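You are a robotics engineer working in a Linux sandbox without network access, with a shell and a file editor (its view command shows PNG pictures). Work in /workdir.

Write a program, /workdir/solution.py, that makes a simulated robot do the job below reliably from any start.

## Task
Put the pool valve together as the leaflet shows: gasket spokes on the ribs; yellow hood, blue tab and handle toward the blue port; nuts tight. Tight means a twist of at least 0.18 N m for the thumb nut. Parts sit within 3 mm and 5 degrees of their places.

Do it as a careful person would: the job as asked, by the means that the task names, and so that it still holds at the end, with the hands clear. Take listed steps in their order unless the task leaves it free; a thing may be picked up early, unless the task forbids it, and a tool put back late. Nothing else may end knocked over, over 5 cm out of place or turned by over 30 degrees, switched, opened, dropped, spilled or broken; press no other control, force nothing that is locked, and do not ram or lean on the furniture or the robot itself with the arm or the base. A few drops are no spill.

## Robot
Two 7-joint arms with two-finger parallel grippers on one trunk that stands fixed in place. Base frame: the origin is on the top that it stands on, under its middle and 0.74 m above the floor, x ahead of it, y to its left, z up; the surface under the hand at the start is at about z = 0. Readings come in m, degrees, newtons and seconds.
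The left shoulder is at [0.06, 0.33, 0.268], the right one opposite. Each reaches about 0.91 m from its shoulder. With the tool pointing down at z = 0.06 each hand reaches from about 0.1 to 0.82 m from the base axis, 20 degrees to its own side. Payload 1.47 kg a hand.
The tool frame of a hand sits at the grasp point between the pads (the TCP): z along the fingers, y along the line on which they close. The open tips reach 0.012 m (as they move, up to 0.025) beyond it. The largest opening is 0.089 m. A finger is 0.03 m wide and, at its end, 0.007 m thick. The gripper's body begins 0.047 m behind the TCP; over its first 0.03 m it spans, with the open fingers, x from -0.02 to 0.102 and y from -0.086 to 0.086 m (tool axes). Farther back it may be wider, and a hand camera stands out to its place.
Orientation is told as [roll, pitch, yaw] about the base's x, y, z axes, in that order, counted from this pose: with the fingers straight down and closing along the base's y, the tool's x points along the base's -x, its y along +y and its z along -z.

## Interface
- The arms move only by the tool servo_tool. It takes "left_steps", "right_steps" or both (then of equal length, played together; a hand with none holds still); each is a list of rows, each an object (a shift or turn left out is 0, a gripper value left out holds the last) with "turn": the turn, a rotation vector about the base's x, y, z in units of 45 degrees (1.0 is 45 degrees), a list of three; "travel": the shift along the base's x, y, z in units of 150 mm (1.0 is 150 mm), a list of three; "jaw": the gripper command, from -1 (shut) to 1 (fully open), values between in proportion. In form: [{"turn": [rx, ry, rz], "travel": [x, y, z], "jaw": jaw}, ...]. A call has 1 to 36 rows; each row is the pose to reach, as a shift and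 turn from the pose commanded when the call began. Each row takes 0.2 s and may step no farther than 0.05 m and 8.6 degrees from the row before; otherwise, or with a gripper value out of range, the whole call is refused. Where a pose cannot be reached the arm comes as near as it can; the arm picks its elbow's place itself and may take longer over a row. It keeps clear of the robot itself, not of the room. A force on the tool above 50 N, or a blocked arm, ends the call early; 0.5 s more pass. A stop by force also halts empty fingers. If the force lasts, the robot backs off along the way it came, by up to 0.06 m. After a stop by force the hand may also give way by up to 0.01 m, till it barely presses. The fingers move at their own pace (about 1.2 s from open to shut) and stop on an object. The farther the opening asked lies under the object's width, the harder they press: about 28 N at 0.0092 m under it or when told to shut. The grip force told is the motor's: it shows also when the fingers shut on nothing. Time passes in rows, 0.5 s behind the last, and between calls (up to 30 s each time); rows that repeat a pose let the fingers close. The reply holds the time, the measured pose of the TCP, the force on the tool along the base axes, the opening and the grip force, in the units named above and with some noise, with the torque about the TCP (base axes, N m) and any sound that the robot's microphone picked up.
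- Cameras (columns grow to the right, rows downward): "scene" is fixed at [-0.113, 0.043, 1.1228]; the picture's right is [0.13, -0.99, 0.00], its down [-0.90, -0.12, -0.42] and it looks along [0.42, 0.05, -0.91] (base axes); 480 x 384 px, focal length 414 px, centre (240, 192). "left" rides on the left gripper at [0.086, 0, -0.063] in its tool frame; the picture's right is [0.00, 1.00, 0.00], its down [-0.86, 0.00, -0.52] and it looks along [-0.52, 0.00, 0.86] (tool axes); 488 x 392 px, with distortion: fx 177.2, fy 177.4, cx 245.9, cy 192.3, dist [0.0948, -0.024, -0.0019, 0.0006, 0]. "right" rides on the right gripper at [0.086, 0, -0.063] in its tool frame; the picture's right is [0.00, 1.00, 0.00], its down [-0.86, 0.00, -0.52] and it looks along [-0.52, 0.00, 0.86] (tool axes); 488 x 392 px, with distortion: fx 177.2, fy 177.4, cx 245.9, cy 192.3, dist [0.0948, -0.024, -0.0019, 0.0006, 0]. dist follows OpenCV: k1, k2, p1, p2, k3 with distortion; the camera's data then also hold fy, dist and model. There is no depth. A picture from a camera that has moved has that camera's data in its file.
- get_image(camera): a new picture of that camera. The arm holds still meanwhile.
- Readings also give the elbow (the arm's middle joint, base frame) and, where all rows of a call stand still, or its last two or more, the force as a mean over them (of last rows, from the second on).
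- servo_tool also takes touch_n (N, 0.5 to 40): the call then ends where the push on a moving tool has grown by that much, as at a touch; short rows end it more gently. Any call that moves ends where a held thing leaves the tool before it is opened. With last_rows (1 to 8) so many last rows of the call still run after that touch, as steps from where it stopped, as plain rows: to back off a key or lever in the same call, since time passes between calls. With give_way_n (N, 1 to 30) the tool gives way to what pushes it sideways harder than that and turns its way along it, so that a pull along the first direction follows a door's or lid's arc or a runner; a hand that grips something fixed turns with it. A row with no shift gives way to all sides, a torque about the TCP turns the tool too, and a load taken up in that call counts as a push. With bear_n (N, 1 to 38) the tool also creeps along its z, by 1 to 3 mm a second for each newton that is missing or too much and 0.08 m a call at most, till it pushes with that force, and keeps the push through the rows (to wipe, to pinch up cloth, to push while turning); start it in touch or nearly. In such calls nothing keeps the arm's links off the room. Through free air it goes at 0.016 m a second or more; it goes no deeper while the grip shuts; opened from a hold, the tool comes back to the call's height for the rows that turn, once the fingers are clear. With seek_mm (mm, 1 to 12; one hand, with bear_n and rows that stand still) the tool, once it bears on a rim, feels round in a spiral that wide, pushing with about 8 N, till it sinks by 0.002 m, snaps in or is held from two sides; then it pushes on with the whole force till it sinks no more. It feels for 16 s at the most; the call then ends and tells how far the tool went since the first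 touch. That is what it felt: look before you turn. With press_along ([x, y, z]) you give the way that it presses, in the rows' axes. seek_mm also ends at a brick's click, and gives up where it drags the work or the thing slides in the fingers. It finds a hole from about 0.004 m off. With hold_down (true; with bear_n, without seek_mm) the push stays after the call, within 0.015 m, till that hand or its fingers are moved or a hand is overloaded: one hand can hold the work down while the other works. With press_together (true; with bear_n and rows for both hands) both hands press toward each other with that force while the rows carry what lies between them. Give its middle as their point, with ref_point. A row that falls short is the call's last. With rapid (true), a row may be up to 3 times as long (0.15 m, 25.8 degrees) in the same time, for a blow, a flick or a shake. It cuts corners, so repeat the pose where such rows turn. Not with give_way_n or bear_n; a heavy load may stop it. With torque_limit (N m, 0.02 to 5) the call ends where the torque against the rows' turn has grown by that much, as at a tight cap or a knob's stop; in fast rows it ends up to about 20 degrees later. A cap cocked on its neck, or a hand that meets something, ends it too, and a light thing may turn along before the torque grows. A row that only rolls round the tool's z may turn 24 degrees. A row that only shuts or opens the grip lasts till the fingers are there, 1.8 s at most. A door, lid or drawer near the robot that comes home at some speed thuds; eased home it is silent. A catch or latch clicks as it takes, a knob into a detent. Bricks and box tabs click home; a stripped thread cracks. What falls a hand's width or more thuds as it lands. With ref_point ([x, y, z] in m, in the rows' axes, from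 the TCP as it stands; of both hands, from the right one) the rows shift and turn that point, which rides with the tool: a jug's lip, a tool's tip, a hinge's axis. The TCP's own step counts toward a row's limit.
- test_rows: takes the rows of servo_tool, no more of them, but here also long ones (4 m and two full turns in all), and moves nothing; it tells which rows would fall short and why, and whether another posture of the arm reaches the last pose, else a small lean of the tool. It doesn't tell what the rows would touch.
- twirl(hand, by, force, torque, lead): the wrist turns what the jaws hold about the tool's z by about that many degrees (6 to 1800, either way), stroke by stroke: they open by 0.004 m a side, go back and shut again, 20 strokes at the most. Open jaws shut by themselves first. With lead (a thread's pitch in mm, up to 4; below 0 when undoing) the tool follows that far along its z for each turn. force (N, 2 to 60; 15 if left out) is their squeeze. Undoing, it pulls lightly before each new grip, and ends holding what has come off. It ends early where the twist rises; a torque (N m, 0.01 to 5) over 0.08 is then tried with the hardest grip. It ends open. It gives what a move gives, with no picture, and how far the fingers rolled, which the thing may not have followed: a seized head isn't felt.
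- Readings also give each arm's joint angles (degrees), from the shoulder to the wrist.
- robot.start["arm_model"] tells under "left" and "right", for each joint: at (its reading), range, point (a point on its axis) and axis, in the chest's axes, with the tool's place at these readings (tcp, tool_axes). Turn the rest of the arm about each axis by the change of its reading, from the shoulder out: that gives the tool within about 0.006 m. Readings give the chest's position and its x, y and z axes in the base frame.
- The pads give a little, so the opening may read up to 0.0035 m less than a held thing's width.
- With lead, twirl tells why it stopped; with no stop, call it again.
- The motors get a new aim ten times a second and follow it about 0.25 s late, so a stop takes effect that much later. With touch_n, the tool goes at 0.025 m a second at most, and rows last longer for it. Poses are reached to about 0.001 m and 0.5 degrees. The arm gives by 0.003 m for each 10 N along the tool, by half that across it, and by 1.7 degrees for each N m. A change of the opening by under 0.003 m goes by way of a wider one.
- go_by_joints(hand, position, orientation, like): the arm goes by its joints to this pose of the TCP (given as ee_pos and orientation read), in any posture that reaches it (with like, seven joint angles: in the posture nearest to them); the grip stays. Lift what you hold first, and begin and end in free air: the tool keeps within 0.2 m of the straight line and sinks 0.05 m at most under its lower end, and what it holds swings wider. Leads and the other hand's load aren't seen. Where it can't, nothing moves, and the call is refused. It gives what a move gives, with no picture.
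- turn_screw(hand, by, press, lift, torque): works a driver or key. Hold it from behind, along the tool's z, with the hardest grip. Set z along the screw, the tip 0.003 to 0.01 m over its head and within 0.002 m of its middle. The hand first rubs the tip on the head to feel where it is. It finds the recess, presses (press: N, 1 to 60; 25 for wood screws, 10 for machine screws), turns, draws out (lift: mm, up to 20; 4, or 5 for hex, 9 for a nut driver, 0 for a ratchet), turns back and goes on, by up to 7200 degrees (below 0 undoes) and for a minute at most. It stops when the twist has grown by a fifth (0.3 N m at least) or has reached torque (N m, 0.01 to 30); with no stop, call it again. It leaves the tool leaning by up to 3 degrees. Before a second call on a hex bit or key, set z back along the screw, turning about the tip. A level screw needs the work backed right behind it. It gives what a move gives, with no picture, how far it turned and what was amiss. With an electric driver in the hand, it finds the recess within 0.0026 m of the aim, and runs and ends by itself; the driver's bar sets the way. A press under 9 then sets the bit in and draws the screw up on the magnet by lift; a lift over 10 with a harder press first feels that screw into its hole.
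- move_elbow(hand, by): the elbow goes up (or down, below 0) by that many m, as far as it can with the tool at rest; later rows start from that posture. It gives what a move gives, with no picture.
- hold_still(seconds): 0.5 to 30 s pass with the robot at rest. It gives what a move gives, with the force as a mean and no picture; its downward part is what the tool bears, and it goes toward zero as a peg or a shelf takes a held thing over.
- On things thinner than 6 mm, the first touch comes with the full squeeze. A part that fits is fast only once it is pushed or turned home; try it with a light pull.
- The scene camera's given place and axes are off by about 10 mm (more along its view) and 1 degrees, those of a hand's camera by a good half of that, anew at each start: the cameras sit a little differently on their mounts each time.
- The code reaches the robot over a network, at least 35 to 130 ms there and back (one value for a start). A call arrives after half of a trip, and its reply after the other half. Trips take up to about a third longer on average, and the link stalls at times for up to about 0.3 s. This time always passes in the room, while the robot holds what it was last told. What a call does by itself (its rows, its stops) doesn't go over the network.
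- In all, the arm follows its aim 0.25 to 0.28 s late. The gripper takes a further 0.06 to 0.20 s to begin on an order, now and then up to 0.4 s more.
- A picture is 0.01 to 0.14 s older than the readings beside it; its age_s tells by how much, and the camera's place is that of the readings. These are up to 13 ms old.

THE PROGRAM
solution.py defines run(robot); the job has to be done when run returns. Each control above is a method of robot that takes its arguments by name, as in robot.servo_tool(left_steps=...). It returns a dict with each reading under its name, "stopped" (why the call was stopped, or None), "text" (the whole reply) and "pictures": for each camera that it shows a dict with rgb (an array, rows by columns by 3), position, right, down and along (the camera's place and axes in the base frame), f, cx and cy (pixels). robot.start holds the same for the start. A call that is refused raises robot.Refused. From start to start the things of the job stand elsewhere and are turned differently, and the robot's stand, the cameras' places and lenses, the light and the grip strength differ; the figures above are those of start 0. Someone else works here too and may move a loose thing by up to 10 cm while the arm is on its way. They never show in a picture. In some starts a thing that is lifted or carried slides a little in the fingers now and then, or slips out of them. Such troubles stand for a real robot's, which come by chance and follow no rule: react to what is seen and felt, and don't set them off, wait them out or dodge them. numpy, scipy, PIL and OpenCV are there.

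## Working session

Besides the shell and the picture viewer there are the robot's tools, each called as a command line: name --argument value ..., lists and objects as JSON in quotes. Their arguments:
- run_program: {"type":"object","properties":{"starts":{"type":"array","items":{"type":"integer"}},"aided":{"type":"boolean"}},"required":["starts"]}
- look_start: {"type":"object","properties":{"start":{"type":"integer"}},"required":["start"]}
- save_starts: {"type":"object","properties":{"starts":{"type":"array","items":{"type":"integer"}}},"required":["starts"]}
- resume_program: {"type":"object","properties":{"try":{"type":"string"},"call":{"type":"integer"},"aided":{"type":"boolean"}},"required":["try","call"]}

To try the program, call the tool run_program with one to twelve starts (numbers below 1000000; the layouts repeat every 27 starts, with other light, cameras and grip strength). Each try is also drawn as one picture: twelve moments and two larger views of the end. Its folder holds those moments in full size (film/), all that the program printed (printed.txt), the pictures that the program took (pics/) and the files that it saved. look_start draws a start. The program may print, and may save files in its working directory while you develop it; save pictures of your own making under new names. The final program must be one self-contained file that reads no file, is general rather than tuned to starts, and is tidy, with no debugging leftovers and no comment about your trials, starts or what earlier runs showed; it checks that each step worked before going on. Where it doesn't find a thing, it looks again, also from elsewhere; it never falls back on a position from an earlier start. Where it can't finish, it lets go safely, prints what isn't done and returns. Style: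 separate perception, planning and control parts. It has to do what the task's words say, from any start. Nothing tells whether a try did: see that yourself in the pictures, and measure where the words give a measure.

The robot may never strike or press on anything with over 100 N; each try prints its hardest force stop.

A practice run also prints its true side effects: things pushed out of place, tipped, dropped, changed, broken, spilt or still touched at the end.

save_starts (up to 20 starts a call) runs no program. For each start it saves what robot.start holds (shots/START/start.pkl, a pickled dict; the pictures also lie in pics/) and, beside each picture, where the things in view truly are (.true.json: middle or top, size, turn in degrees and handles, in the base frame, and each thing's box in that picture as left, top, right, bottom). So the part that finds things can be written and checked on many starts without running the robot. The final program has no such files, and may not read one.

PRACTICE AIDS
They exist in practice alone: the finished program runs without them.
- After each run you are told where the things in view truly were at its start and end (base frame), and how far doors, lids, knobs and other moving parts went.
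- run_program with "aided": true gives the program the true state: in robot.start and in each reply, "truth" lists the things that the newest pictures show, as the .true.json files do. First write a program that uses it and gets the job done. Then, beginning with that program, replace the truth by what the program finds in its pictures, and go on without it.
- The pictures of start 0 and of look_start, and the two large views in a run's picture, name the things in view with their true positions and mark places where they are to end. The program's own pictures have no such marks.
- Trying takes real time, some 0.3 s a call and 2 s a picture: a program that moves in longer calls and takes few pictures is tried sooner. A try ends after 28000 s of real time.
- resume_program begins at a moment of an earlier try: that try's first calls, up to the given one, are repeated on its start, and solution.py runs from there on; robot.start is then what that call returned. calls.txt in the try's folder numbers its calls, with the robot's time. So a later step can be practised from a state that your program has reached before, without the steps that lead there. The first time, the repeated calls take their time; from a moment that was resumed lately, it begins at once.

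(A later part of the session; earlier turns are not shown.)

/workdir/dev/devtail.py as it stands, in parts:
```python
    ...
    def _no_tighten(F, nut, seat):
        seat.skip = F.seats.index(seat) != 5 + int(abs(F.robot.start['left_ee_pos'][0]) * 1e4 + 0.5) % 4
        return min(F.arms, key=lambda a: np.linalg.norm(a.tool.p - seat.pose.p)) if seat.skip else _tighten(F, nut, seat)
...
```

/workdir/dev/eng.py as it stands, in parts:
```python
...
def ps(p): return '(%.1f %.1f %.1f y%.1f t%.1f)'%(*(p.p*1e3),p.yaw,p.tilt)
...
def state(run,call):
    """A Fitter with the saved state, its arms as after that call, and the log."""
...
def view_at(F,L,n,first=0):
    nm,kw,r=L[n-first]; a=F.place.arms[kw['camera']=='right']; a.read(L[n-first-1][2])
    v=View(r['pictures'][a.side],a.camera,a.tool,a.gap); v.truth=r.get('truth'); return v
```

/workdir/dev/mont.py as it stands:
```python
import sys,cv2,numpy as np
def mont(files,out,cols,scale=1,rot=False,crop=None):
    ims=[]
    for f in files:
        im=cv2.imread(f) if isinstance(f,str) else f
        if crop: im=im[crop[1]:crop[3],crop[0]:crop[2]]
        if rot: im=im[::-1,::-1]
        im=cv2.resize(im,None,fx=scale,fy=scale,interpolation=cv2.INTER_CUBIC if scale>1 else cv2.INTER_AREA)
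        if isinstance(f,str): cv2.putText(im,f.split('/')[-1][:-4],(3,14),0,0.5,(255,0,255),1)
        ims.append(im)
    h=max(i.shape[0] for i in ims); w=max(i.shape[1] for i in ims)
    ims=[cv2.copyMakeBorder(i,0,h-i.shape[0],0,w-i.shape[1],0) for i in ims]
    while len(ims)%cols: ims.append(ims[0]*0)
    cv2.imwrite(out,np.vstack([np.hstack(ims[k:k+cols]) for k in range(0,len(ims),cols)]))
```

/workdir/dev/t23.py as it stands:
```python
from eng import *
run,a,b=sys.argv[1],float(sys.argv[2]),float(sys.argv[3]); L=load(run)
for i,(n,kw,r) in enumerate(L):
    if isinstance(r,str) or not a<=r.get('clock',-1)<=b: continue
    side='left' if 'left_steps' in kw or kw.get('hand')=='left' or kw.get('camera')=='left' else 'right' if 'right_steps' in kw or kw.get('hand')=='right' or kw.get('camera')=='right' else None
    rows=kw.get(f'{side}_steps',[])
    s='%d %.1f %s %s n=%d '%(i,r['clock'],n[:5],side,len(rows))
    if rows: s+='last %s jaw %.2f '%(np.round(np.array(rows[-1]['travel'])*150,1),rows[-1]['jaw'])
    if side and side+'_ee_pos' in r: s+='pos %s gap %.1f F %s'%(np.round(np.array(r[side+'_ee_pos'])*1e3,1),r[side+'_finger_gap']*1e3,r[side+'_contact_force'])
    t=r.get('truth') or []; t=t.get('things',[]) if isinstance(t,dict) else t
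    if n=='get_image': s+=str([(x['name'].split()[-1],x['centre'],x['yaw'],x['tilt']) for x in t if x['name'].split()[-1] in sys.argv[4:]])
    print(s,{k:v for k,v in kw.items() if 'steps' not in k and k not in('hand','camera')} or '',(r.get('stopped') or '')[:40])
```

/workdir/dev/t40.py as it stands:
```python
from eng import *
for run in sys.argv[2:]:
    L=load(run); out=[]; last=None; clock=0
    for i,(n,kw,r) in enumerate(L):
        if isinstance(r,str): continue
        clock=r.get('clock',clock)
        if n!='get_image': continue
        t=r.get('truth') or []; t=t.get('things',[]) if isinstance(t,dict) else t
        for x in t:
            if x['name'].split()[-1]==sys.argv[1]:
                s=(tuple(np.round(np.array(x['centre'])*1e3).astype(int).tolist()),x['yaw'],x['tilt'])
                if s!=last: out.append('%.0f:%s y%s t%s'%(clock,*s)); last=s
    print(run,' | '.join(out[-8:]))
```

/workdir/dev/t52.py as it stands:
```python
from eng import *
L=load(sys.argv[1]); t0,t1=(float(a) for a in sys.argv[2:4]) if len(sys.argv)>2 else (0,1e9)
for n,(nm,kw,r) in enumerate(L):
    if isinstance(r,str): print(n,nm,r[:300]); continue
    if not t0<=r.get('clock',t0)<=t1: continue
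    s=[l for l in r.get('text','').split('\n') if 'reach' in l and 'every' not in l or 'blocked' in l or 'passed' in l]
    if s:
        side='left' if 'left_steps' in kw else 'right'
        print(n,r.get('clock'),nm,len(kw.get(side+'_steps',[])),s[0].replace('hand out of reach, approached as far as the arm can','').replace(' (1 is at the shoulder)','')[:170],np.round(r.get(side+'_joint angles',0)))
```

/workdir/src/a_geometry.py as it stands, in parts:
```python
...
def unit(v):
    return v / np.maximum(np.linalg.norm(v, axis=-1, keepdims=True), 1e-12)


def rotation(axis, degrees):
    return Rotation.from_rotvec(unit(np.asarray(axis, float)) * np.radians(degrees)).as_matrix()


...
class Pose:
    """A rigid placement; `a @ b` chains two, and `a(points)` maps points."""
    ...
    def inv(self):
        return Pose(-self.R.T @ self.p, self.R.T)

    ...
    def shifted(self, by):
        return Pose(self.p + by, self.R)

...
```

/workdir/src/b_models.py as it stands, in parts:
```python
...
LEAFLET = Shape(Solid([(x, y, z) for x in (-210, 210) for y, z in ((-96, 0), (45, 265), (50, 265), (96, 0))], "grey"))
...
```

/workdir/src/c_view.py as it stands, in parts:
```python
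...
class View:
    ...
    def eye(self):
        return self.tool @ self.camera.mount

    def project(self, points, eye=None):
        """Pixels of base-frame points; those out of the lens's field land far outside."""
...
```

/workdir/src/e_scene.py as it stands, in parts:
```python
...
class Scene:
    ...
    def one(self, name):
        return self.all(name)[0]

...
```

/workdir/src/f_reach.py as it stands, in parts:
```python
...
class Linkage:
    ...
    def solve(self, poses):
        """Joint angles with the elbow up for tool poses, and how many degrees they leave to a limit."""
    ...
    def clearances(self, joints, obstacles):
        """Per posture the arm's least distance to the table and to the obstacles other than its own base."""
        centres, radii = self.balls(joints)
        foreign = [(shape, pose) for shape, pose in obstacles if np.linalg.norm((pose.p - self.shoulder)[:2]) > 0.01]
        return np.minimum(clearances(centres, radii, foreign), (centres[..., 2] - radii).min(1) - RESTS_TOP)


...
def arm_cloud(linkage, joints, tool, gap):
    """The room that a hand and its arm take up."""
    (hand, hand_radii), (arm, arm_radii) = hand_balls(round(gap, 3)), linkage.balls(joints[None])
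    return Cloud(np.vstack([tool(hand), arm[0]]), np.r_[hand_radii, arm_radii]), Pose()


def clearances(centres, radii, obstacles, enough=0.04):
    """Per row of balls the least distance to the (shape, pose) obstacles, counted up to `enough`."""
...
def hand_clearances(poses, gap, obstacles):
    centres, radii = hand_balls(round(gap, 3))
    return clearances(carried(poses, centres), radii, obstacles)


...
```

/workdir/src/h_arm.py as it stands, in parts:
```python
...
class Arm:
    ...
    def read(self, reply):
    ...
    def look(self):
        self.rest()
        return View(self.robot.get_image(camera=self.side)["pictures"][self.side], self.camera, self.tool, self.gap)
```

```bash
cd /workdir; sed -n 174,195p runs/026_start46/notes.txt | cut -c1-250; sed -n 300,335p runs/026_start46/notes.txt | cut -c1-250; cd dev; OPENBLAS_NUM_THREADS=1 python3 t23.py 026_start46 298 340 nut
```

```text
 298.8 INSPECT cover 0.9474 (290.1 149.7 84.4 y-89.9 t0.3) [0.7491 0.3277] 1 | err [ 0.   0.6 -1.4] true y-91 t0
 298.8 STEP 5 nut after call 178 
 298.8 choose nut (158.2 72.7 1.3 y0.0 t0.6) to_seat 0.7 right (158.4 72.7 30.8 y80.0 t179.4) | err [1.2 0.7 0.8] true y172 t0
 303.5 travel left (366.4 587.1 300.0 y40.0 t175.0) [0.0031 0.3162] [ -5. -22. -30. 125. -12.  70.  10.] [-40. -19.  -0. 126.   0.  69.  -0.] None 
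 307.2 travel right (159.3 72.7 110.7 y0.0 t179.4) [0.0026 0.2081] [ 13.   1.  63. 138.  -1.  42.  77.] [ 76.  -2.  -0. 137.   1.  46.  75.] None 
 308.3   picture 182 right 
 311.1 travel right (159.2 72.7 100.7 y80.0 t179.4) [0.0015 0.4719] [  6.   4.  70. 138.  -5.  41.  -1.] [ 76.   1.   0. 138.   1.  40.  -5.] None 
 312.2   picture 185 right 
 312.2   track nut 0.7804 (157.0 72.0 -0.5 y1.9 t0.8) 2 | err [ 0.1  0.  -1. ] true y172 t0
 317.5   settled [-0.0002  0.0005 -0.0004] [0.1061 0.0044 0.0944] 
 318.6   at grip [-0.2945 -0.0669  0.1749] None 
 319.9   clasp nut 0.0259 0.0252 [ 0.16 -0.06  0.22] 
 321.5 SETBACK the nut slipped out of the fingers 
 328.3 travel right (458.3 -364.9 300.0 y-5.0 t175.0) [0.0012 0.2313] [-30. -21.  21. 126.   8.  69.  -8.] [ -5. -19.   0. 126.   0.  69.   0.] None 
 332.7 travel left (145.6 -1.9 148.5 y-99.2 t170.0) [0.0042 0.4165] [ 53. -12.  24. 141.   1.  59. -24.] [ 77. -11.   0. 141.  -4.  59. -19.] None 
 333.7   picture 196 left 
 336.8 travel left (232.2 60.5 148.5 y-9.2 t170.0) [0.0019 0.2573] [ 38. -18.  15. 148.  14.  58.  34.] [ 54. -17.  -1. 147.   8.  57.  39.] None 
 337.9   picture 199 left 
 337.9 find nut [0.1577 0.0726 0.0654] 0.6204 (167.9 74.4 12.5 y106.1 t91.3) | err [ 0.  -0.2  0.3] true y106 t90
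 337.9 choose nut (280.7 -216.9 -0.3 y0.0 t1.0) to_seat 0.4517 left (281.2 -216.9 29.2 y-70.0 t179.0) | err [-0.1  0.1 -0.8] true y-39 t0
 344.6 travel left (282.7 -216.8 109.2 y-125.0 t179.0) [0.0005 0.1972] [ 48.  32.  23.  95. -14.  56. -48.] [ 67.  30.   0.  96.   1.  54. -58.] None 
 345.7   picture 202 left 
 577.7 STEP 7 nut after call 305 
 577.7 choose nut (433.7 -291.6 0.3 y-0.0 t0.5) to_seat 0.4863 right (433.7 -291.9 29.8 y-0.0 t179.5) | err [-0.3  0.3 -0.2] true y-9 t0
 582.7 travel left (366.4 587.1 300.0 y40.0 t175.0) [0.0019 0.3457] [  3. -25. -35. 126. -16.  71.  14.] [-40. -19.  -0. 126.   0.  69.  -0.] None 
 585.7 travel right (433.7 -292.6 109.8 y80.0 t179.5) [0.0009 0.3386] [-14.  -7.  19. 146.   4.  41. -78.] [  6.  -7.  -0. 146.   1.  41. -75.] None 
 586.7   picture 309 right 
 589.6 travel right (433.7 -292.5 99.8 y-0.0 t179.5) [0.0014 0.1573] [-18.  -6.  24. 147.   5.  39.   2.] [  6.  -5.  -0. 147.   1.  39.   5.] None 
 590.6   picture 312 right 
 590.6   track nut 0.771 (433.1 -292.2 -0.7 y-5.8 t1.2) 2 | err [-0.8 -0.2 -1.2] true y-9 t0
 597.0   settled [ 0.0004  0.0005 -0.    ] [-0.1702 -0.2907  0.0031] 
 598.1   at grip [-0.3743  0.1763  0.3915] None 
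 599.5   clasp nut 0.0256 0.0252 [ 0.25 -0.06  0.04] 
 601.1 SETBACK the nut slipped out of the fingers 
 606.4 travel right (445.9 -308.2 165.4 y-54.2 t170.0) [0.0006 0.1404] [-30. -18.  36. 145.   3.  45.  58.] [  6. -14.   1. 144. -12.  46.  69.] None 
 607.5   picture 324 right 
 611.3 travel right (442.4 -273.5 165.4 y65.8 t170.0) [0.0005 0.3243] [ -6. -15.  10. 144.  15.  46. -72.] [  5. -14.  -1. 144.  12.  46. -69.] None 
 612.4   picture 327 right 
 612.4 find nut [ 0.4341 -0.2919  0.0664] 0.6055 (426.4 -301.4 12.6 y-59.2 t89.8) | err [1.1 0.2 0.6] true y-57 t90
 612.4 choose nut (426.4 -301.4 12.6 y-59.2 t89.8) to_seat 5.798 right (401.7 -316.1 30.0 y30.8 t135.2) | err [1.1 0.2 0.6] true y-57 t90
 619.0 travel right (353.3 -344.9 86.8 y-52.1 t135.2) [0.0014 0.2834] [ 34. -39. -99. 181. -64.  -7.  48.] [-12. -28.  -2. 177.  96.  29. -53.] None 
 620.0   picture 330 right 
 627.7 travel right (359.4 -341.3 79.7 y30.8 t135.2) [0.0023 0.4166] [  42.  -53. -110.  171. -107.    6.    4.] [  -4.  -39.   -9.  179.   79.   24. -113.] None 
 628.7   picture 335 right 
 628.7   track nut 0.6275 (425.4 -301.5 12.6 y-56.7 t91.2) 2 | err [ 0.3 -0.2  0.4] true y-57 t90
 635.2   settled [ 0.0001 -0.0001 -0.0006] [-0.217   0.2026  0.239 ] 
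 636.2   at grip [-0.3913  0.7102 -0.3919] None 
 637.6   clasp nut 0.0239 0.0252 [ 0.03  0.02 -0.21] 
 643.6 travel right (357.9 194.6 166.7 y-30.2 t135.5) [0.01 3.9 ] [175. -81. -91.  85. -38.  74. 101.] [42. 38.  4. 82. 41. 78. 61.] None 
 643.6 SETBACK the right arm did not get to its pose 
 645.6 travel right (331.1 191.0 166.7 y-135.2 t135.5) [  0.06 105.06] [176. -73. -93.  84. -30.  74. 100.] [  63.    5.   -2.  126.  -63.   12. -106.] None 
 645.6 SETBACK the right arm did not get to its pose 
 647.4 travel right (351.7 188.4 166.7 y-60.2 t135.5) [0.0007 0.1685] [164. -65. -99. 112. -34.  38. 129.] [ 45.  21.   4. 109.  57.  50.  70.] None 
 648.4   picture 348 right 
 648.4   before nut (342.9 202.6 138.1 y-150.0 t0.1) 0.2772 | err [-0.1 -0.4  0.6] true y-128 t1
 648.4   regard nut (342.7 203.0 137.4 y-150.0 t2.7) 0.512 [-0.4088 -0.0713  0.6259] [-0.17 -2.75 -0.01] | err [-0.  -0.3 -0.1] true y-128 t1
 648.4    loose nut (340.3 207.0 137.7 y-150.0 t2.8) 0.5867 [-5.08  0.01  0.42] [-0.18 -2.87  0.01] | err [-2.4  3.7  0.1] true y-128 t1
 648.4    final nut (342.7 203.1 137.4 y-150.0 t2.7) | err [-0.1 -0.2 -0.1] true y-128 t1
177 298.8 hold_ None n=0  {'seconds': 0.5} 
179 303.5 servo left n=12 last [ 76.  438.3 105.8] jaw 1.00 pos [368.1 589.  298.2] gap 88.8 F [0.1, -0.9, 0.9]  
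180 307.2 servo right n=15 last [-299.3  438.  -186.3] jaw 1.00 pos [157.9  74.1 109. ] gap 88.6 F [0.3, -0.3, -1.2]  
181 308.3 hold_ None n=0  {'seconds': 0.5} 
183 311.1 servo right n=11 last [ 0.4 -1.5 -8.3] jaw 1.00 pos [159.6  71.6 101.6] gap 88.6 F [0.2, 0.0, -0.6]  
184 312.2 hold_ None n=0  {'seconds': 0.5} 
186 315.0 servo right n=8 last [ -1.5   1.  -12.7] jaw -0.07 pos [158.1  72.2  89.9] gap 41.3 F [-0.8, 1.0, 1.3]  
187 317.5 servo right n=2 last [ -0.5   0.  -48.9] jaw -0.07 pos [157.4  72.7  40.6] gap 41.3 F [0.0, -0.2, 0.3] {'touch_n': 4} 
188 318.6 servo right n=1 last [ -0.   -0.5 -11.6] jaw -0.07 pos [157.1  72.1  29.2] gap 41.3 F [0.0, 0.9, -0.4] {'touch_n': 4} 
189 319.9 servo right n=1 last [0. 0. 0.] jaw -1.00 pos [157.1  72.4  29.3] gap 25.9 F [-0.8, -0.3, 0.2]  
190 321.5 servo right n=5 last [ 0.   0.  58.6] jaw -1.00 pos [158.   72.9  86.6] gap 0.0 F [-0.4, 0.3, 0.4]  
191 322.9 servo right n=1 last [0. 0. 0.] jaw -0.78 pos [158.1  73.   86.5] gap 9.8 F [0.5, -0.1, 0.1]  
192 324.9 servo right n=7 last [  0.    0.  113.5] jaw -0.78 pos [157.3  72.1 202.2] gap 9.8 F [-0.9, 0.1, -0.2]  
193 328.3 servo right n=14 last [ 301.  -437.    97.8] jaw -0.78 pos [ 458.6 -366.   299.6] gap 9.8 F [-0.5, -0.3, 1.0]  
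194 332.7 servo left n=19 last [-222.5 -590.9 -149.7] jaw 1.00 pos [143.1  -4.9 150.2] gap 88.8 F [-1.0, 0.0, -0.7]  
195 333.7 hold_ None n=0  {'seconds': 0.5} 
197 336.8 servo left n=12 last [89.  65.4 -1.7] jaw 1.00 pos [232.7  62.2 147.9] gap 88.8 F [-0.3, -0.2, 0.9]  
198 337.9 hold_ None n=0  {'seconds': 0.5} 
```

```bash
cd /workdir; grep -n "" runs/026_start58/notes.txt | awk -F: '{print}' | sed -n '/ 8[3-9][0-9]\.[0-9] /p' | cut -c1-250 | head -50; cd dev; OPENBLAS_NUM_THREADS=1 python3 t23.py 026_start58 835 890 leaflet handle
```

```text
376: 831.0 travel left (366.5 586.9 300.0 y40.0 t175.0) [0.0018 0.3244] [-18. -21. -18. 126.  -7.  69.   6.] [-40. -19.  -0. 126.   0.  69.   0.] None 
377: 834.2 travel right (290.0 250.0 194.9 y90.2 t180.0) [0.0012 0.3363] [ 48.  35.  29.  77. -17.  72. -12.] [ 68.  32.  -0.  78.  -0.  70. -22.] None 
378: 839.5   settled [-0.0004  0.0003  0.0003] [ 0.0054 -0.3015 -0.1719] 
379: 841.0   squared (289.7 250.1 154.8 y90.0 t179.9) 0.008 [-0.85 -0.03  0.24] [-0.01  0.02 -0.02] 
380: 843.6 choose handle (489.3 173.6 12.6 y108.4 t89.4) to_other_hand 5.244 left (475.3 269.1 29.7 y108.4 t179.4) | err [-1.   0.3 -0.6] true y108 t90
381: 849.2 travel right (451.4 -247.0 300.0 y12.0 t175.0) [0.003  0.1414] [  8. -20.   4. 126.   2.  69.  -2.] [ 12. -19.  -0. 126.  -0.  69.  -0.] None 
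382: 856.7 travel left (474.5 269.0 109.6 y-171.6 t179.4) [0.0018 0.286 ] [  19.    1.  -10.  138.    0.   41. -163.] [   8.    1.   -0.  138.   -0.   41. -163.] None 
383: 857.8   picture 422 left 
384: 866.6 travel left (474.6 269.0 99.6 y108.4 t179.4) [0.0019 0.1487] [ 10.   2.  -1. 138.   0.  39. 117.] [  8.  -3.   0. 136.  -0.  46. 117.] None 
385: 867.7   picture 426 left 
386: 867.7   track handle 1.016 (490.5 172.7 12.3 y108.6 t89.7) 2 | err [ 0.  -0.6 -0.6] true y108 t90
387: 875.9   settled [-0.0007 -0.0002 -0.0009] [0.0114 0.0701 0.1068] 
388: 877.0   at grip [ 0.8388  0.2824 -0.4748] None 
389: 878.4   clasp handle 0.0177 0.0172 [-0.29 -0.02  0.2 ] 
390: 884.0 travel left (466.3 -80.1 153.7 y24.7 t135.0) [0.001 0.291] [ 15.  15.  34. 125.  90.   6. -17.] [ 45.  12.   2. 125.  94.  12. -17.] None 
391: 885.1   picture 438 left 
392: 885.1   before handle (379.4 -119.8 131.2 y25.0 t44.9) 0.1123 | err [ 0.2  5.2 -5.9] true y30 t46
393: 885.1   regard handle (379.5 -120.0 130.6 y25.2 t44.3) 0.1138 [ 0.0097 -0.2713  0.5329] [-0.6874  0.103  -0.1689] | err [ 0.3  5.1 -6.5] true y30 t46
394: 885.1    loose handle (377.4 -107.0 142.2 y19.8 t44.4) 0.1863 [  3.55  -1.06 -16.65] [-0.6  -7.08  0.16] | err [-0.4 14.1  1.2] true y30 t46
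395: 885.1    final handle (377.4 -107.0 142.2 y19.8 t44.4) | err [-0.4 14.1  1.2] true y30 t46
396: 891.2 travel right (403.1 -171.0 213.3 y-160.2 t135.6) [0.0034 0.3132] [ -6.  -4.   8. 130.  42.  79. 146.] [  3.  -5.  -1. 131.  41.  79. 147.] None 
397: 892.3   picture 442 left 
398: 893.6   picture 444 right 
399: 893.6   before handle (377.4 -107.0 142.2 y19.8 t44.4) 0.1382 | err [-0.4 15.1  1.2] true y30 t46
400: 893.6   regard handle (377.0 -107.9 141.7 y19.1 t44.8) 0.1719 [-0.8188  0.1373  0.8153] [ 0.44 -1.06 -0.05] | err [-0.7 13.6  0.1] true y30 t46
401: 893.6    loose handle (383.9 -118.4 127.6 y26.1 t44.0) 0.2155 [ 1.11 -1.05 19.51] [-0.43  9.47  0.54] | err [ 4.3  8.5 -7.7] true y30 t46
402: 893.6    final handle (383.9 -118.4 127.6 y26.1 t44.0) | err [ 4.3  8.5 -7.7] true y30 t46
403: 899.7   settled [-0.0003 -0.     -0.0003] [-0.0518  0.0343 -0.038 ] 
411 836.6 servo right n=2 last [  0.9  -0.4 -40.7] jaw -0.29 pos [291.1 249.8 155.3] gap 31.3 F [-0.7, 0.1, -0.6] {'touch_n': 4} 
412 837.7 servo right n=1 last [-1.1  0.2 -0.4] jaw -0.29 pos [290.3 250.7 155.2] gap 31.3 F [0.9, -0.7, 0.2]  
413 838.5 servo right n=1 last [-0.3 -0.7 -0.3] jaw -0.29 pos [289.8 249.6 154.3] gap 31.3 F [0.1, 0.7, 0.4]  
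414 839.5 servo right n=1 last [0.2 0.4 0.6] jaw -0.29 pos [289.6 250.3 155.2] gap 31.3 F [0.5, -0.2, -0.1]  
415 841.0 servo right n=1 last [0. 0. 0.] jaw -1.00 pos [289.7 250.1 154.8] gap 8.0 F [-2.2, 0.4, 0.9]  
416 842.2 servo right n=1 last [0. 0. 0.] jaw -0.29 pos [289.8 250.1 154.8] gap 32.0 F [0.4, -0.2, 0.0]  
417 843.6 servo right n=4 last [ 0.   0.  40.2] jaw -0.29 pos [289.8 250.4 194.5] gap 32.0 F [0.4, -1.3, 0.0]  
418 849.2 servo right n=13 last [ 161.6 -497.4  105.5] jaw -0.29 pos [ 449.8 -249.3  301.1] gap 32.0 F [-0.3, 0.0, 0.7]  
419 854.8 servo left n=21 last [ 117.2 -242.5 -151.4] jaw 1.00 pos [482.4 344.7 147.6] gap 88.6 F [0.9, -0.3, 0.0]  
420 856.7 servo left n=6 last [ -8.7 -74.7 -40.6] jaw 1.00 pos [474.3 269.7 108. ] gap 88.6 F [-0.1, 0.6, -0.6]  
421 857.8 hold_ None n=0  {'seconds': 0.5} 
423 862.9 servo left n=22 last [ 0.  -0.7 31.3] jaw 1.00 pos [475.3 269.4 139.2] gap 88.6 F [-0.1, -0.1, -0.9]  
424 866.6 servo left n=15 last [  0.   -0.4 -40. ] jaw 1.00 pos [476.1 268.8  98.5] gap 88.6 F [1.0, 0.8, 0.7]  
425 867.7 hold_ None n=0  {'seconds': 0.5} 
427 870.0 servo left n=6 last [ 0.4 -0.7 -9. ] jaw -0.21 pos [475.  267.6  90.1] gap 35.6 F [0.2, -0.1, -0.4]  
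428 872.6 servo left n=2 last [  1.2   0.5 -48.3] jaw -0.21 pos [475.6 268.   39.6] gap 35.6 F [0.2, 0.3, 0.2] {'touch_n': 4} 
429 873.4 servo left n=1 last [0.6 0.1 2.2] jaw -0.21 pos [477.4 268.1  43.7] gap 35.6 F [0.4, -0.5, 0.0]  
430 874.2 servo left n=1 last [-1.2 -0.  -1.9] jaw -0.21 pos [475.5 268.   41.2] gap 35.6 F [0.6, 0.0, 0.7]  
431 875.1 servo left n=1 last [0.7 0.1 0.6] jaw -0.21 pos [476.5 268.7  42.3] gap 35.6 F [0.7, -0.8, 0.6]  
432 875.9 servo left n=1 last [-0.3 -0.6 -0.5] jaw -0.21 pos [475.5 267.9  40.9] gap 35.6 F [0.3, 0.6, -0.2]  
433 877.0 servo left n=1 last [  0.8   0.2 -11.1] jaw -0.21 pos [477.1 268.4  29.3] gap 35.6 F [-0.2, -0.9, 0.2] {'touch_n': 4} 
434 878.4 servo left n=1 last [0. 0. 0.] jaw -1.00 pos [476.7 268.3  29.4] gap 17.7 F [-0.2, -0.2, -0.3]  
435 880.0 servo left n=5 last [ 0.   0.  57.9] jaw -1.00 pos [477.2 268.7  88.4] gap 17.7 F [-0.8, -0.2, -0.6]  
436 884.0 servo left n=13 last [ -10.9 -348.8   65.3] jaw -1.00 pos [465.8 -80.2 154.5] gap 17.7 F [-0.3, -0.6, -0.2]  
437 885.1 hold_ None n=0  {'seconds': 0.5} 
```

```bash
cd /workdir/dev; OPENBLAS_NUM_THREADS=1 python3 t40.py leaflet 026_start58 | head -30; cat t54.py; ls ../runs/026_start58/ ../runs/026_start58/pics | head -60; cat ../runs/026_start58/printed.txt | tail -20
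```

```text
026_start58 6:(606, 254, 133) y-84.0 t0 | 885:(622, 260, 133) y-81.0 t0
from eng import *
F,L=state('026_start58',499); sc=F.scene; seats=seats_on(sc.one('body').pose); seat=seats[-1]; pin=sc.one('pin')
for raised in (True,False):
  G=grips_for('pin',raised)
  for a in F.arms:
    P=F.place.planner(a,pin); pc=P.pick_costs(pin,G)
    for g,c in zip(G,pc):
        if abs((pin.pose@g.tool).tilt-180)>60: continue
        tools=[goal@g.tool for goal in seat.goals]; cs=P.costs(tools,g.opening,seat.back,-MM)
        print(raised,a.side,'lean %.0f'%(180-(pin.pose@g.tool).tilt),'cam',np.round(g.tool.R[2,0],1),'pick %.1f'%c,' '.join('%.0f:%.1f'%(np.sign(t.R[1,2])*(180-t.tilt),x) for t,x in zip(tools,cs) if np.isfinite(x)))
# leaflet
F,L=state('026_start58',408); sc=F.scene; print(ps(sc.one('leaflet').pose),sc.one('leaflet').middle)
l=F.arms[0]; l.read(L[435][2]); o=l.tool; rows=L[436][1]['left_steps']; h=sc.one('handle'); h.pose=Pose((0.4905,0.1727,0.0123),h.pose.R); l.read(L[434][2]); rel=l.tool.inv@h.pose
lf=sc.one('leaflet'); true=Pose(R=rotation(Z,-84)); true=true.shifted(np.array([.606,.254,0])-true(LEAFLET.middle)*(1,1,0))
for r in rows:
    t=Pose(o.p+np.array(r['travel'])*0.15,Rotation.from_rotvec(np.array(r['turn'])*45,degrees=True).as_matrix()@o.R)
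    j=l.linkage.solve([t])[0]
    print(ps(t),[ (np.round(hand_clearances([t],0.018,[(LEAFLET,p)])*1e3),np.round(clearances(carried([t@rel],HANDLE.corners),0.0,[(LEAFLET,p)])*1e3),np.round(clearances(carried([t@rel],HANDLE.corners[::3]),0.0,[(LEAFLET,p)])*1e3),np.round(l.linkage.clearances(j,[(LEAFLET,p)])*1e3)) for p in (lf.pose,true)])
../runs/026_start58/:
calls.txt
film
film.png
log.pkl
notes.txt
pics
printed.txt
solution.py
state_127.pkl
state_152.pkl
state_175.pkl
state_231.pkl
state_294.pkl
state_347.pkl
state_408.pkl
state_44.pkl
state_499.pkl
state_68.pkl
state_97.pkl

../runs/026_start58/pics:
000_left.json
000_left.png
000_right.json
000_right.png
000_scene.json
000_scene.png
004_right.json
004_right.png
010_left.json
010_left.png
014_left.json
014_left.png
017_left.json
017_left.png
021_right.json
021_right.png
025_right.json
025_right.png
028_right.json
028_right.png
035_right.json
035_right.png
041_left.json
041_left.png
047_left.json
047_left.png
051_left.json
051_left.png
055_left.json
055_left.png
062_left.json
062_left.png
066_left.json
066_left.png
077_left.json
077_left.png
086_left.json
086_left.png
Setback: the left arm has no clear way.
Setback: the right arm did not get to its pose.
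Setback: the handle does not sit right.
Setback: the right arm did not get to its pose.
Setback: the right arm did not get to its pose.
Setback: the right arm did not get to its pose.
Setback: the right arm did not get to its pose.
Setback: the right arm did not get to its pose.
Setback: the right arm did not get to its pose.
Setback: the right arm did not get to its pose.
Setback: the right arm did not get to its pose.
Setback: the right arm did not get to its pose.
Setback: the right arm did not get to its pose.
Setback: the right arm did not get to its pose.
Setback: the right arm did not get to its pose.
Setback: the right arm did not get to its pose.
Setback: the right arm did not get to its pose.
Setback: the right arm did not get to its pose.
Stopped: too many setbacks with the pin. Not fitted: pin.
END clock 1031 real 1520
```

```bash
cd /workdir/dev; cat > t55.py <<'EOF'
from eng import *
F,L=state('026_start58',408); sc=F.scene
for i,(n,kw,r) in enumerate(L):
    if n=='get_image' and 700<r['clock']<900:
        t=r.get('truth') or []; t=t.get('things',[]) if isinstance(t,dict) else t
        print(i,r['clock'],kw,[(x['centre'],x['yaw'],x['size']) for x in t if x['name']=='leaflet'])
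lf=sc.one('leaflet'); print(ps(lf.pose)); true=Pose(R=rotation(Z,-84)); true=true.shifted(np.array([.606,.254,0])-true(LEAFLET.middle)*(1,1,0)); print(ps(true))
l=F.arms[0]
for c in (419,420,423,424,427,428,433,435,436):
    k=c-1
    while 'left_ee_pos' not in L[k][2]: k-=1
    l.read(L[k][2]); o=l.tool; rows=L[c][1]['left_steps']; out=[]
    for r in rows:
        t=Pose(o.p+np.array(r['travel'])*0.15,Rotation.from_rotvec(np.array(r['turn'])*45,degrees=True).as_matrix()@o.R)
        j=l.linkage.solve([t])[0]
        out.append('%.0f/%.0f/%.0f'%(hand_clearances([t],l.gap,[(LEAFLET,true)])[0]*1e3,hand_clearances([t],l.gap,[(LEAFLET,lf.pose)])[0]*1e3,l.linkage.clearances(j,[(LEAFLET,true)])[0]*1e3))
    print(c,' '.join(out)); print('   ',L[c][2]['text'][:300].replace('\n',' | '))
EOF
OPENBLAS_NUM_THREADS=1 python3 t55.py
```

```text
Traceback (most recent call last):
  File "/workdir/dev/t55.py", line 4, in <module>
    if n=='get_image' and 700<r['clock']<900:
                              ~^^^^^^^^^
KeyError: 'clock'
```

```bash
cd /workdir/dev; sed -i "s/if n=='get_image' and 700<r\['clock'\]<900:/if n=='get_image' and 380<i<450:/; s/print(i,r\['clock'\],kw/print(i,kw/" t55.py; OPENBLAS_NUM_THREADS=1 python3 t55.py
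```

```text
408 {'camera': 'left'} [([0.606, 0.254, 0.133], -84.0, [0.42, 0.193, 0.265])]
422 {'camera': 'left'} [([0.606, 0.254, 0.133], -84.0, [0.42, 0.193, 0.265])]
426 {'camera': 'left'} [([0.606, 0.254, 0.133], -84.0, [0.42, 0.193, 0.265])]
438 {'camera': 'left'} [([0.622, 0.26, 0.133], -81.0, [0.42, 0.193, 0.265])]
442 {'camera': 'left'} [([0.622, 0.26, 0.133], -81.0, [0.42, 0.193, 0.265])]
444 {'camera': 'right'} [([0.622, 0.26, 0.133], -81.0, [0.42, 0.193, 0.265])]
(603.4 254.0 0.7 y-84.7 t0.2)
(606.0 254.0 0.0 y-84.0 t0.0)
419 40/40/40 40/40/40 40/40/40 40/40/40 40/40/40 40/40/40 40/40/40 40/40/40 40/40/40 40/40/40 40/40/40 40/40/40 40/40/40 40/40/40 40/40/40 40/40/40 40/40/40 40/40/40 39/38/40 37/36/40 37/36/40
    clock: 854.8 | left_ee_pos: [0.4824, 0.3447, 0.1476] | left_orientation: [-1.3, -0.9, 53.4] | left_contact_force: [0.9, -0.3, 0.0] | left_torque: [0.0, -0.01, -0.01] | left_finger_gap: 0.0886 | left_gripper_force: 0.1 | left_joint angles: [13.4, -3.9, -15.3, 135.7, -1.2, 46.4, -127.7] | left_elbow: [0.0937, 0.3368,
420 38/36/40 40/39/40 40/40/40 40/40/40 40/40/40 40/40/40
    clock: 856.7 | left_ee_pos: [0.4743, 0.2697, 0.108] | left_orientation: [-0.1, -0.4, 8.6] | left_contact_force: [-0.1, 0.6, -0.6] | left_torque: [0.02, -0.01, 0.02] | left_finger_gap: 0.0886 | left_gripper_force: 0.1 | left_joint angles: [18.7, 0.8, -10.4, 137.9, 0.2, 40.8, -163.2] | left_elbow: [0.114, 0.3207, 0.5
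423 40/40/40 40/40/40 40/40/40 40/40/40 40/40/40 40/40/40 40/40/40 40/40/40 40/40/40 40/40/40 40/40/40 40/40/40 40/40/40 40/40/40 40/40/40 40/40/40 40/40/40 40/40/40 40/39/40 36/34/40 32/31/40 30/28/40
    clock: 862.9 | left_ee_pos: [0.4753, 0.2694, 0.1392] | left_orientation: [0.0, 0.5, 177.6] | left_contact_force: [-0.1, -0.1, -0.9] | left_torque: [0.02, 0.03, -0.01] | left_finger_gap: 0.0886 | left_gripper_force: 0.1 | left_joint angles: [13.0, -2.7, -4.7, 135.9, -0.3, 46.3, 6.1] | left_elbow: [0.0997, 0.3273, 0.
424 28/27/40 29/28/40 31/30/40 35/34/40 40/39/40 40/40/40 40/40/40 40/40/40 40/39/40 40/39/40 40/39/40 40/40/40 40/39/40 33/31/40 22/20/40
    clock: 866.6 | left_ee_pos: [0.4761, 0.2688, 0.0985] | left_orientation: [0.5, -0.2, -71.7] | left_contact_force: [1.0, 0.8, 0.7] | left_torque: [-0.02, 0.04, -0.01] | left_finger_gap: 0.0886 | left_gripper_force: 0.1 | left_joint angles: [9.5, 2.2, -1.1, 138.1, 0.0, 39.1, 116.6] | left_elbow: [0.1233, 0.3215, 0.55
427 21/19/40 20/18/40 19/17/40 18/16/40 17/15/40 17/15/40
    clock: 870.0 | left_ee_pos: [0.475, 0.2676, 0.0901] | left_orientation: [0.2, 0.2, -71.3] | left_contact_force: [0.2, -0.1, -0.4] | left_torque: [0.0, -0.03, 0.03] | left_finger_gap: 0.0356 | left_gripper_force: 0.1 | left_joint angles: [9.7, 3.5, -1.0, 138.2, -0.4, 38.3, 117.7] | left_elbow: [0.1296, 0.3193, 0.556
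428 23/21/40 11/9/40
    clock: 872.6 | left_ee_pos: [0.4756, 0.268, 0.0396] | left_orientation: [0.2, 0.2, -71.3] | left_contact_force: [0.2, 0.3, 0.2] | left_torque: [-0.01, 0.0, 0.0] | left_finger_gap: 0.0356 | left_gripper_force: 0.0 | left_joint angles: [9.7, 11.0, -1.1, 139.4, -0.2, 29.6, 117.5] | left_elbow: [0.1658, 0.314, 0.5485] | 
433 5/3/40
    clock: 877.0 | left_ee_pos: [0.4771, 0.2684, 0.0293] | left_orientation: [0.2, 0.2, -71.3] | left_contact_force: [-0.2, -0.9, 0.2] | left_torque: [0.0, 0.0, -0.03] | left_finger_gap: 0.0356 | left_gripper_force: 0.0 | left_joint angles: [9.7, 12.8, -1.1, 139.2, -0.1, 27.9, 117.4] | left_elbow: [0.1756, 0.3109, 0.54
435 16/13/40 23/20/40 29/27/40 36/34/40 40/37/40
    clock: 880.0 | left_ee_pos: [0.4772, 0.2687, 0.0884] | left_orientation: [0.2, 0.3, -71.8] | left_contact_force: [-0.8, -0.2, -0.6] | left_torque: [0.03, 0.04, -0.01] | left_finger_gap: 0.0177 | left_gripper_force: 27.7 | left_joint angles: [9.7, 4.0, -1.3, 137.9, -0.4, 38.1, 117.0] | left_elbow: [0.1313, 0.3192, 0
436 39/37/40 39/36/40 36/33/40 35/32/40 35/32/40 37/33/40 33/30/40 32/28/40 34/31/40 40/37/40 40/40/40 40/40/40 40/40/40
    clock: 884.0 | left_ee_pos: [0.4658, -0.0802, 0.1545] | left_orientation: [45.0, 0.0, -155.2] | left_contact_force: [-0.3, -0.6, -0.2] | left_torque: [0.08, -0.04, 0.0] | left_finger_gap: 0.0177 | left_gripper_force: 27.9 | left_joint angles: [15.3, 14.6, 34.5, 124.9, 89.9, 5.6, -17.3] | left_elbow: [0.1647, 0.2713
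```

```bash
cd /workdir/dev; cat > t56.py <<'EOF'
from eng import *
F,L=state('026_start58',408); sc=F.scene
ims=[]
for n in (442,444):
    v=view_at(F,L,n); a=F.arms[L[n][1]['camera']=='left']; a.read(L[n-1][2])
    im=cv2.resize((255*(v.image[...,::-1]/255)**0.7).astype(np.uint8),None,fx=2,fy=2,interpolation=cv2.INTER_CUBIC)
    cl=arm_cloud(a.linkage,a.joints,a.tool,a.gap)[0]
    for c,r in zip(cl.centres,cl.radii):
        if v.eye.inv(c)[2]<0.03 or r==0: continue
        d=unit(c-v.eye.p); u=unit(np.cross(d,Z+0.1)); w=np.cross(d,u)
        px=v.project(c+r*np.array([np.cos(t)*u+np.sin(t)*w for t in np.linspace(0,6.283,30)]))
        cv2.polylines(im,[(px*2).astype(np.int32)],True,(0,255,0),1,cv2.LINE_AA)
    ims.append(im[::-1,::-1])
cv2.imwrite('/workdir/pics/hb.png',np.hstack(ims))
EOF
OPENBLAS_NUM_THREADS=1 python3 t56.py
```

```text
(no output)
```

View /workdir/pics/hb.png

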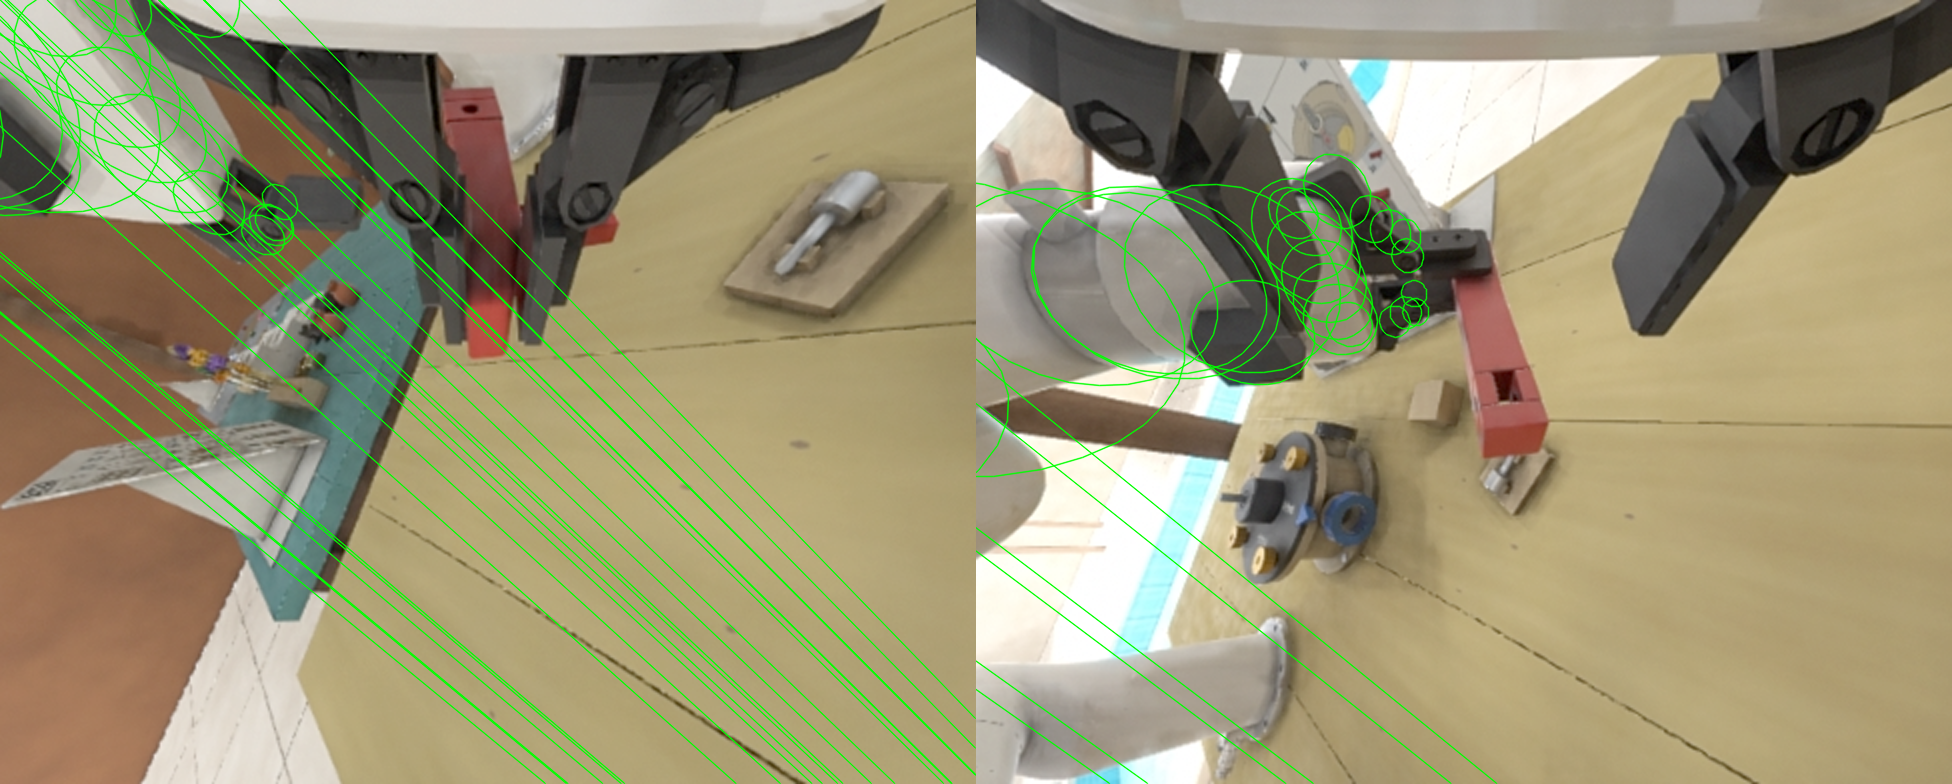

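```bash
cd /workdir/dev; OPENBLAS_NUM_THREADS=1 python3 t52.py 026_start58 | cut -c1-330 | head -40; grep -n "travel right" ../runs/026_start58/notes.txt | tail -22 | cut -c1-200
```

```text
243 436.5 servo_tool 19 left : row 4 (row 4: the arm would meet the other arm; short by 0.034 m and 0.0 degrees) [56. 30. 10. 77. -5. 81.  6.]
244 437.5 servo_tool 21 left : row 1 (row 1: the arm would meet the other arm; short by 0.023 m and 0.0 degrees) [56. 30. 10. 77. -5. 81.  6.]
245 438.4 servo_tool 14 left : row 1 (row 1: the arm would meet the other arm; short by 0.016 m and 0.0 degrees) [56. 30. 10. 77. -5. 81.  6.]
246 439.3 servo_tool 26 left : row 1 (row 1: the arm would meet the other arm; short by 0.023 m and 0.0 degrees) [56. 30. 10. 77. -5. 81.  6.]
247 440.2 servo_tool 16 left : row 1 (row 1: the arm would meet the other arm; short by 0.023 m and 0.0 degrees) [56. 30. 10. 77. -5. 81.  6.]
248 441.2 servo_tool 14 left : row 1 (row 1: the arm would meet the other arm; short by 0.017 m and 1.0 degrees) [56. 30. 10. 77. -5. 81.  6.]
249 442.1 servo_tool 21 left : row 1 (row 1: the arm would meet the other arm; short by 0.023 m and 0.0 degrees) [56. 30. 10. 77. -5. 81.  6.]
250 443.1 servo_tool 16 left : row 1 (row 1: the arm would meet the other arm; short by 0.023 m and 0.0 degrees) [56. 30. 10. 77. -5. 81.  6.]
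348 683.9 servo_tool 21 left : row 17 (row 17: the arm would meet the other arm; short by 0.021 m and 5.0 degrees) [ 36.  27.  20. 100. -11.  55. -22.]
349 684.9 servo_tool 5 left : row 1 (row 1: the arm would meet the other arm; short by 0.019 m and 2.0 degrees) [ 36.  27.  20. 100. -11.  55. -22.]
352 691.0 servo_tool 21 stopped in row 6 (right hand): the force on the tool passed its limit at 52 N (the readings are from after the stop) (hand on the other arm); the commanded pose is now th [ 34.  16.  22.  84. -10.  82. -26.]
512 1005.7 servo_tool 12 right : row 11 (row 11: the arm would meet the other arm; short by 0.012 m and 1.0 degrees) [ 36.   8.  39. 123. -42.  23. 114.]
513 1006.6 servo_tool 1 right : row 1 (row 1: the arm would meet the other arm; short by 0.031 m and 1.0 degrees) [ 37.   9.  39. 123. -42.  23. 115.]
514 1007.5 servo_tool 1 right : row 1 (row 1: the arm would meet the other arm; short by 0.03 m and 1.0 degrees) [ 37.   9.  39. 123. -42.  23. 115.]
515 1008.3 servo_tool 1 right : row 1 (row 1: the arm would meet the other arm; short by 0.031 m and 1.0 degrees) [ 37.   9.  39. 123. -42.  23. 115.]
516 1009.2 servo_tool 1 right : row 1 (row 1: the arm would meet the other arm; short by 0.031 m and 1.0 degrees) [ 37.   9.  39. 123. -42.  23. 115.]
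517 1010.1 servo_tool 1 right : row 1 (row 1: the arm would meet the other arm; short by 0.031 m and 1.0 degrees) [ 37.   9.  39. 123. -42.  23. 115.]
518 1011.0 servo_tool 1 right : row 1 (row 1: the arm would meet the other arm; short by 0.03 m and 1.0 degrees) [ 37.   9.  39. 123. -42.  23. 115.]
519 1011.8 servo_tool 1 right : row 1 (row 1: the arm would meet the other arm; short by 0.03 m and 1.0 degrees) [ 37.   9.  39. 123. -42.  23. 115.]
520 1012.7 servo_tool 1 right : row 1 (row 1: the arm would meet the other arm; short by 0.031 m and 1.0 degrees) [ 37.   9.  39. 123. -42.  23. 115.]
521 1013.6 servo_tool 1 right : row 1 (row 1: the arm would meet the other arm; short by 0.03 m and 1.0 degrees) [ 37.   9.  39. 123. -42.  23. 115.]
522 1014.5 servo_tool 1 right : row 1 (row 1: the arm would meet the other arm; short by 0.031 m and 1.0 degrees) [ 37.   9.  39. 123. -42.  23. 115.]
523 1015.3 servo_tool 1 right : row 1 (row 1: the arm would meet the other arm; short by 0.03 m and 1.0 degrees) [ 37.   9.  39. 123. -42.  23. 115.]
524 1016.2 servo_tool 1 right : row 1 (row 1: the arm would meet the other arm; short by 0.029 m and 1.0 degrees) [ 37.   9.  39. 123. -42.  23. 115.]
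525 1017.1 servo_tool 1 right : row 1 (row 1: the arm would meet the other arm; short by 0.031 m and 1.0 degrees) [ 37.   9.  39. 123. -42.  23. 115.]
526 1018.0 servo_tool 1 right : row 1 (row 1: the arm would meet the other arm; short by 0.031 m and 1.0 degrees) [ 37.   9.  39. 123. -42.  23. 115.]
434: 940.6 travel right (290.0 250.0 200.0 y-0.0 t180.0) [0.0019 0.2236] [ 52.  34.  23.  78. -13.  71.  76.] [68. 32. -0. 78. -0. 70. 68.] None 
439: 943.1 travel right (288.9 240.5 243.3 y9.8 t172.3) [0.0013 0.2223] [ 46.  24.  27.  88. -10.  63.  64.] [67. 22.  0. 87.  3. 63. 56.] None 
441: 947.2 travel right (289.0 241.8 233.4 y89.9 t172.3) [0.0023 0.1819] [ 35.  28.  41.  88. -18.  64. -11.] [ 67.  23.   0.  88.   3.  62. -24.] None 
447: 962.7 travel right (289.9 254.1 211.5 y90.3 t179.7) [0.0014 0.2268] [ 44.  37.  37.  74. -22.  75. -10.] [ 69.  32.  -0.  75.  -0.  72. -22.] None 
476: 987.9 travel right (322.6 -11.8 116.5 y51.7 t162.7) [0.0015 0.2853] [ 26.  -1.  31. 139. -25.  43.  24.] [ 58. -11.   1. 132. -20.  60.  18.] None 
478: 991.9 travel right (325.2 -13.2 107.0 y-28.7 t162.7) [0.0011 0.4524] [ 26.   0.  31. 140. -26.  42. 106.] [ 56.   0.   0. 140. -26.  42. 106.] None 
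484:1005.7 travel right (215.0 238.4 184.0 y-8.8 t145.6) [0.03 1.24] [ 36.   8.  39. 123. -42.  23. 114.] [ 77.   6.  -2. 123. -29.  20. 105.] None 
486:1006.6 travel right (215.0 238.4 184.0 y-8.8 t145.6) [0.03 1.32] [ 37.   9.  39. 123. -42.  23. 115.] [ 78.  10.  -4. 125. -37.  14. 112.] None 
488:1007.5 travel right (215.0 238.4 184.0 y-8.8 t145.6) [0.03 1.39] [ 37.   9.  39. 123. -42.  23. 115.] [ 78.  10.  -4. 125. -37.  14. 112.] None 
490:1008.3 travel right (215.0 238.4 184.0 y-8.8 t145.6) [0.03 1.39] [ 37.   9.  39. 123. -42.  23. 115.] [ 78.  10.  -4. 125. -37.  14. 112.] None 
492:1009.2 travel right (215.0 238.4 184.0 y-8.8 t145.6) [0.03 1.39] [ 37.   9.  39. 123. -42.  23. 115.] [ 78.  10.  -4. 125. -37.  14. 112.] None 
494:1010.1 travel right (215.0 238.4 184.0 y-8.8 t145.6) [0.03 1.39] [ 37.   9.  39. 123. -42.  23. 115.] [ 78.  10.  -4. 125. -37.  14. 112.] None 
496:1011.0 travel right (215.0 238.4 184.0 y-8.8 t145.6) [0.03 1.39] [ 37.   9.  39. 123. -42.  23. 115.] [ 78.  10.  -4. 125. -37.  14. 112.] None 
498:1011.8 travel right (215.0 238.4 184.0 y-8.8 t145.6) [0.03 1.39] [ 37.   9.  39. 123. -42.  23. 115.] [ 78.  10.  -4. 125. -37.  14. 112.] None 
500:1012.7 travel right (215.0 238.4 184.0 y-8.8 t145.6) [0.03 1.39] [ 37.   9.  39. 123. -42.  23. 115.] [ 78.  10.  -4. 125. -37.  14. 112.] None 
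502:1013.6 travel right (215.0 238.4 184.0 y-8.8 t145.6) [0.03 1.39] [ 37.   9.  39. 123. -42.  23. 115.] [ 78.  10.  -4. 125. -37.  14. 112.] None 
504:1014.5 travel right (215.0 238.4 184.0 y-8.8 t145.6) [0.03 1.39] [ 37.   9.  39. 123. -42.  23. 115.] [ 78.  10.  -4. 125. -37.  14. 112.] None 
506:1015.3 travel right (215.0 238.4 184.0 y-8.8 t145.6) [0.03 1.39] [ 37.   9.  39. 123. -42.  23. 115.] [ 78.  10.  -4. 125. -37.  14. 112.] None 
508:1016.2 travel right (215.0 238.4 184.0 y-8.8 t145.6) [0.03 1.39] [ 37.   9.  39. 123. -42.  23. 115.] [ 78.  10.  -4. 125. -37.  14. 112.] None 
510:1017.1 travel right (215.0 238.4 184.0 y-8.8 t145.6) [0.03 1.39] [ 37.   9.  39. 123. -42.  23. 115.] [ 78.  10.  -4. 125. -37.  14. 112.] None 
512:1018.0 travel right (215.0 238.4 184.0 y-8.8 t145.6) [0.03 1.32] [ 37.   9.  39. 123. -42.  23. 115.] [ 78.  10.  -4. 125. -37.  14. 112.] None 
514:1021.3 travel right (493.7 -88.3 88.6 y60.0 t162.4) [0.0033 0.2326] [  3.  11.  24. 135.  15.  21. -47.] [ 26.  -3.  -0. 128.  15.  41. -44.] None 
```

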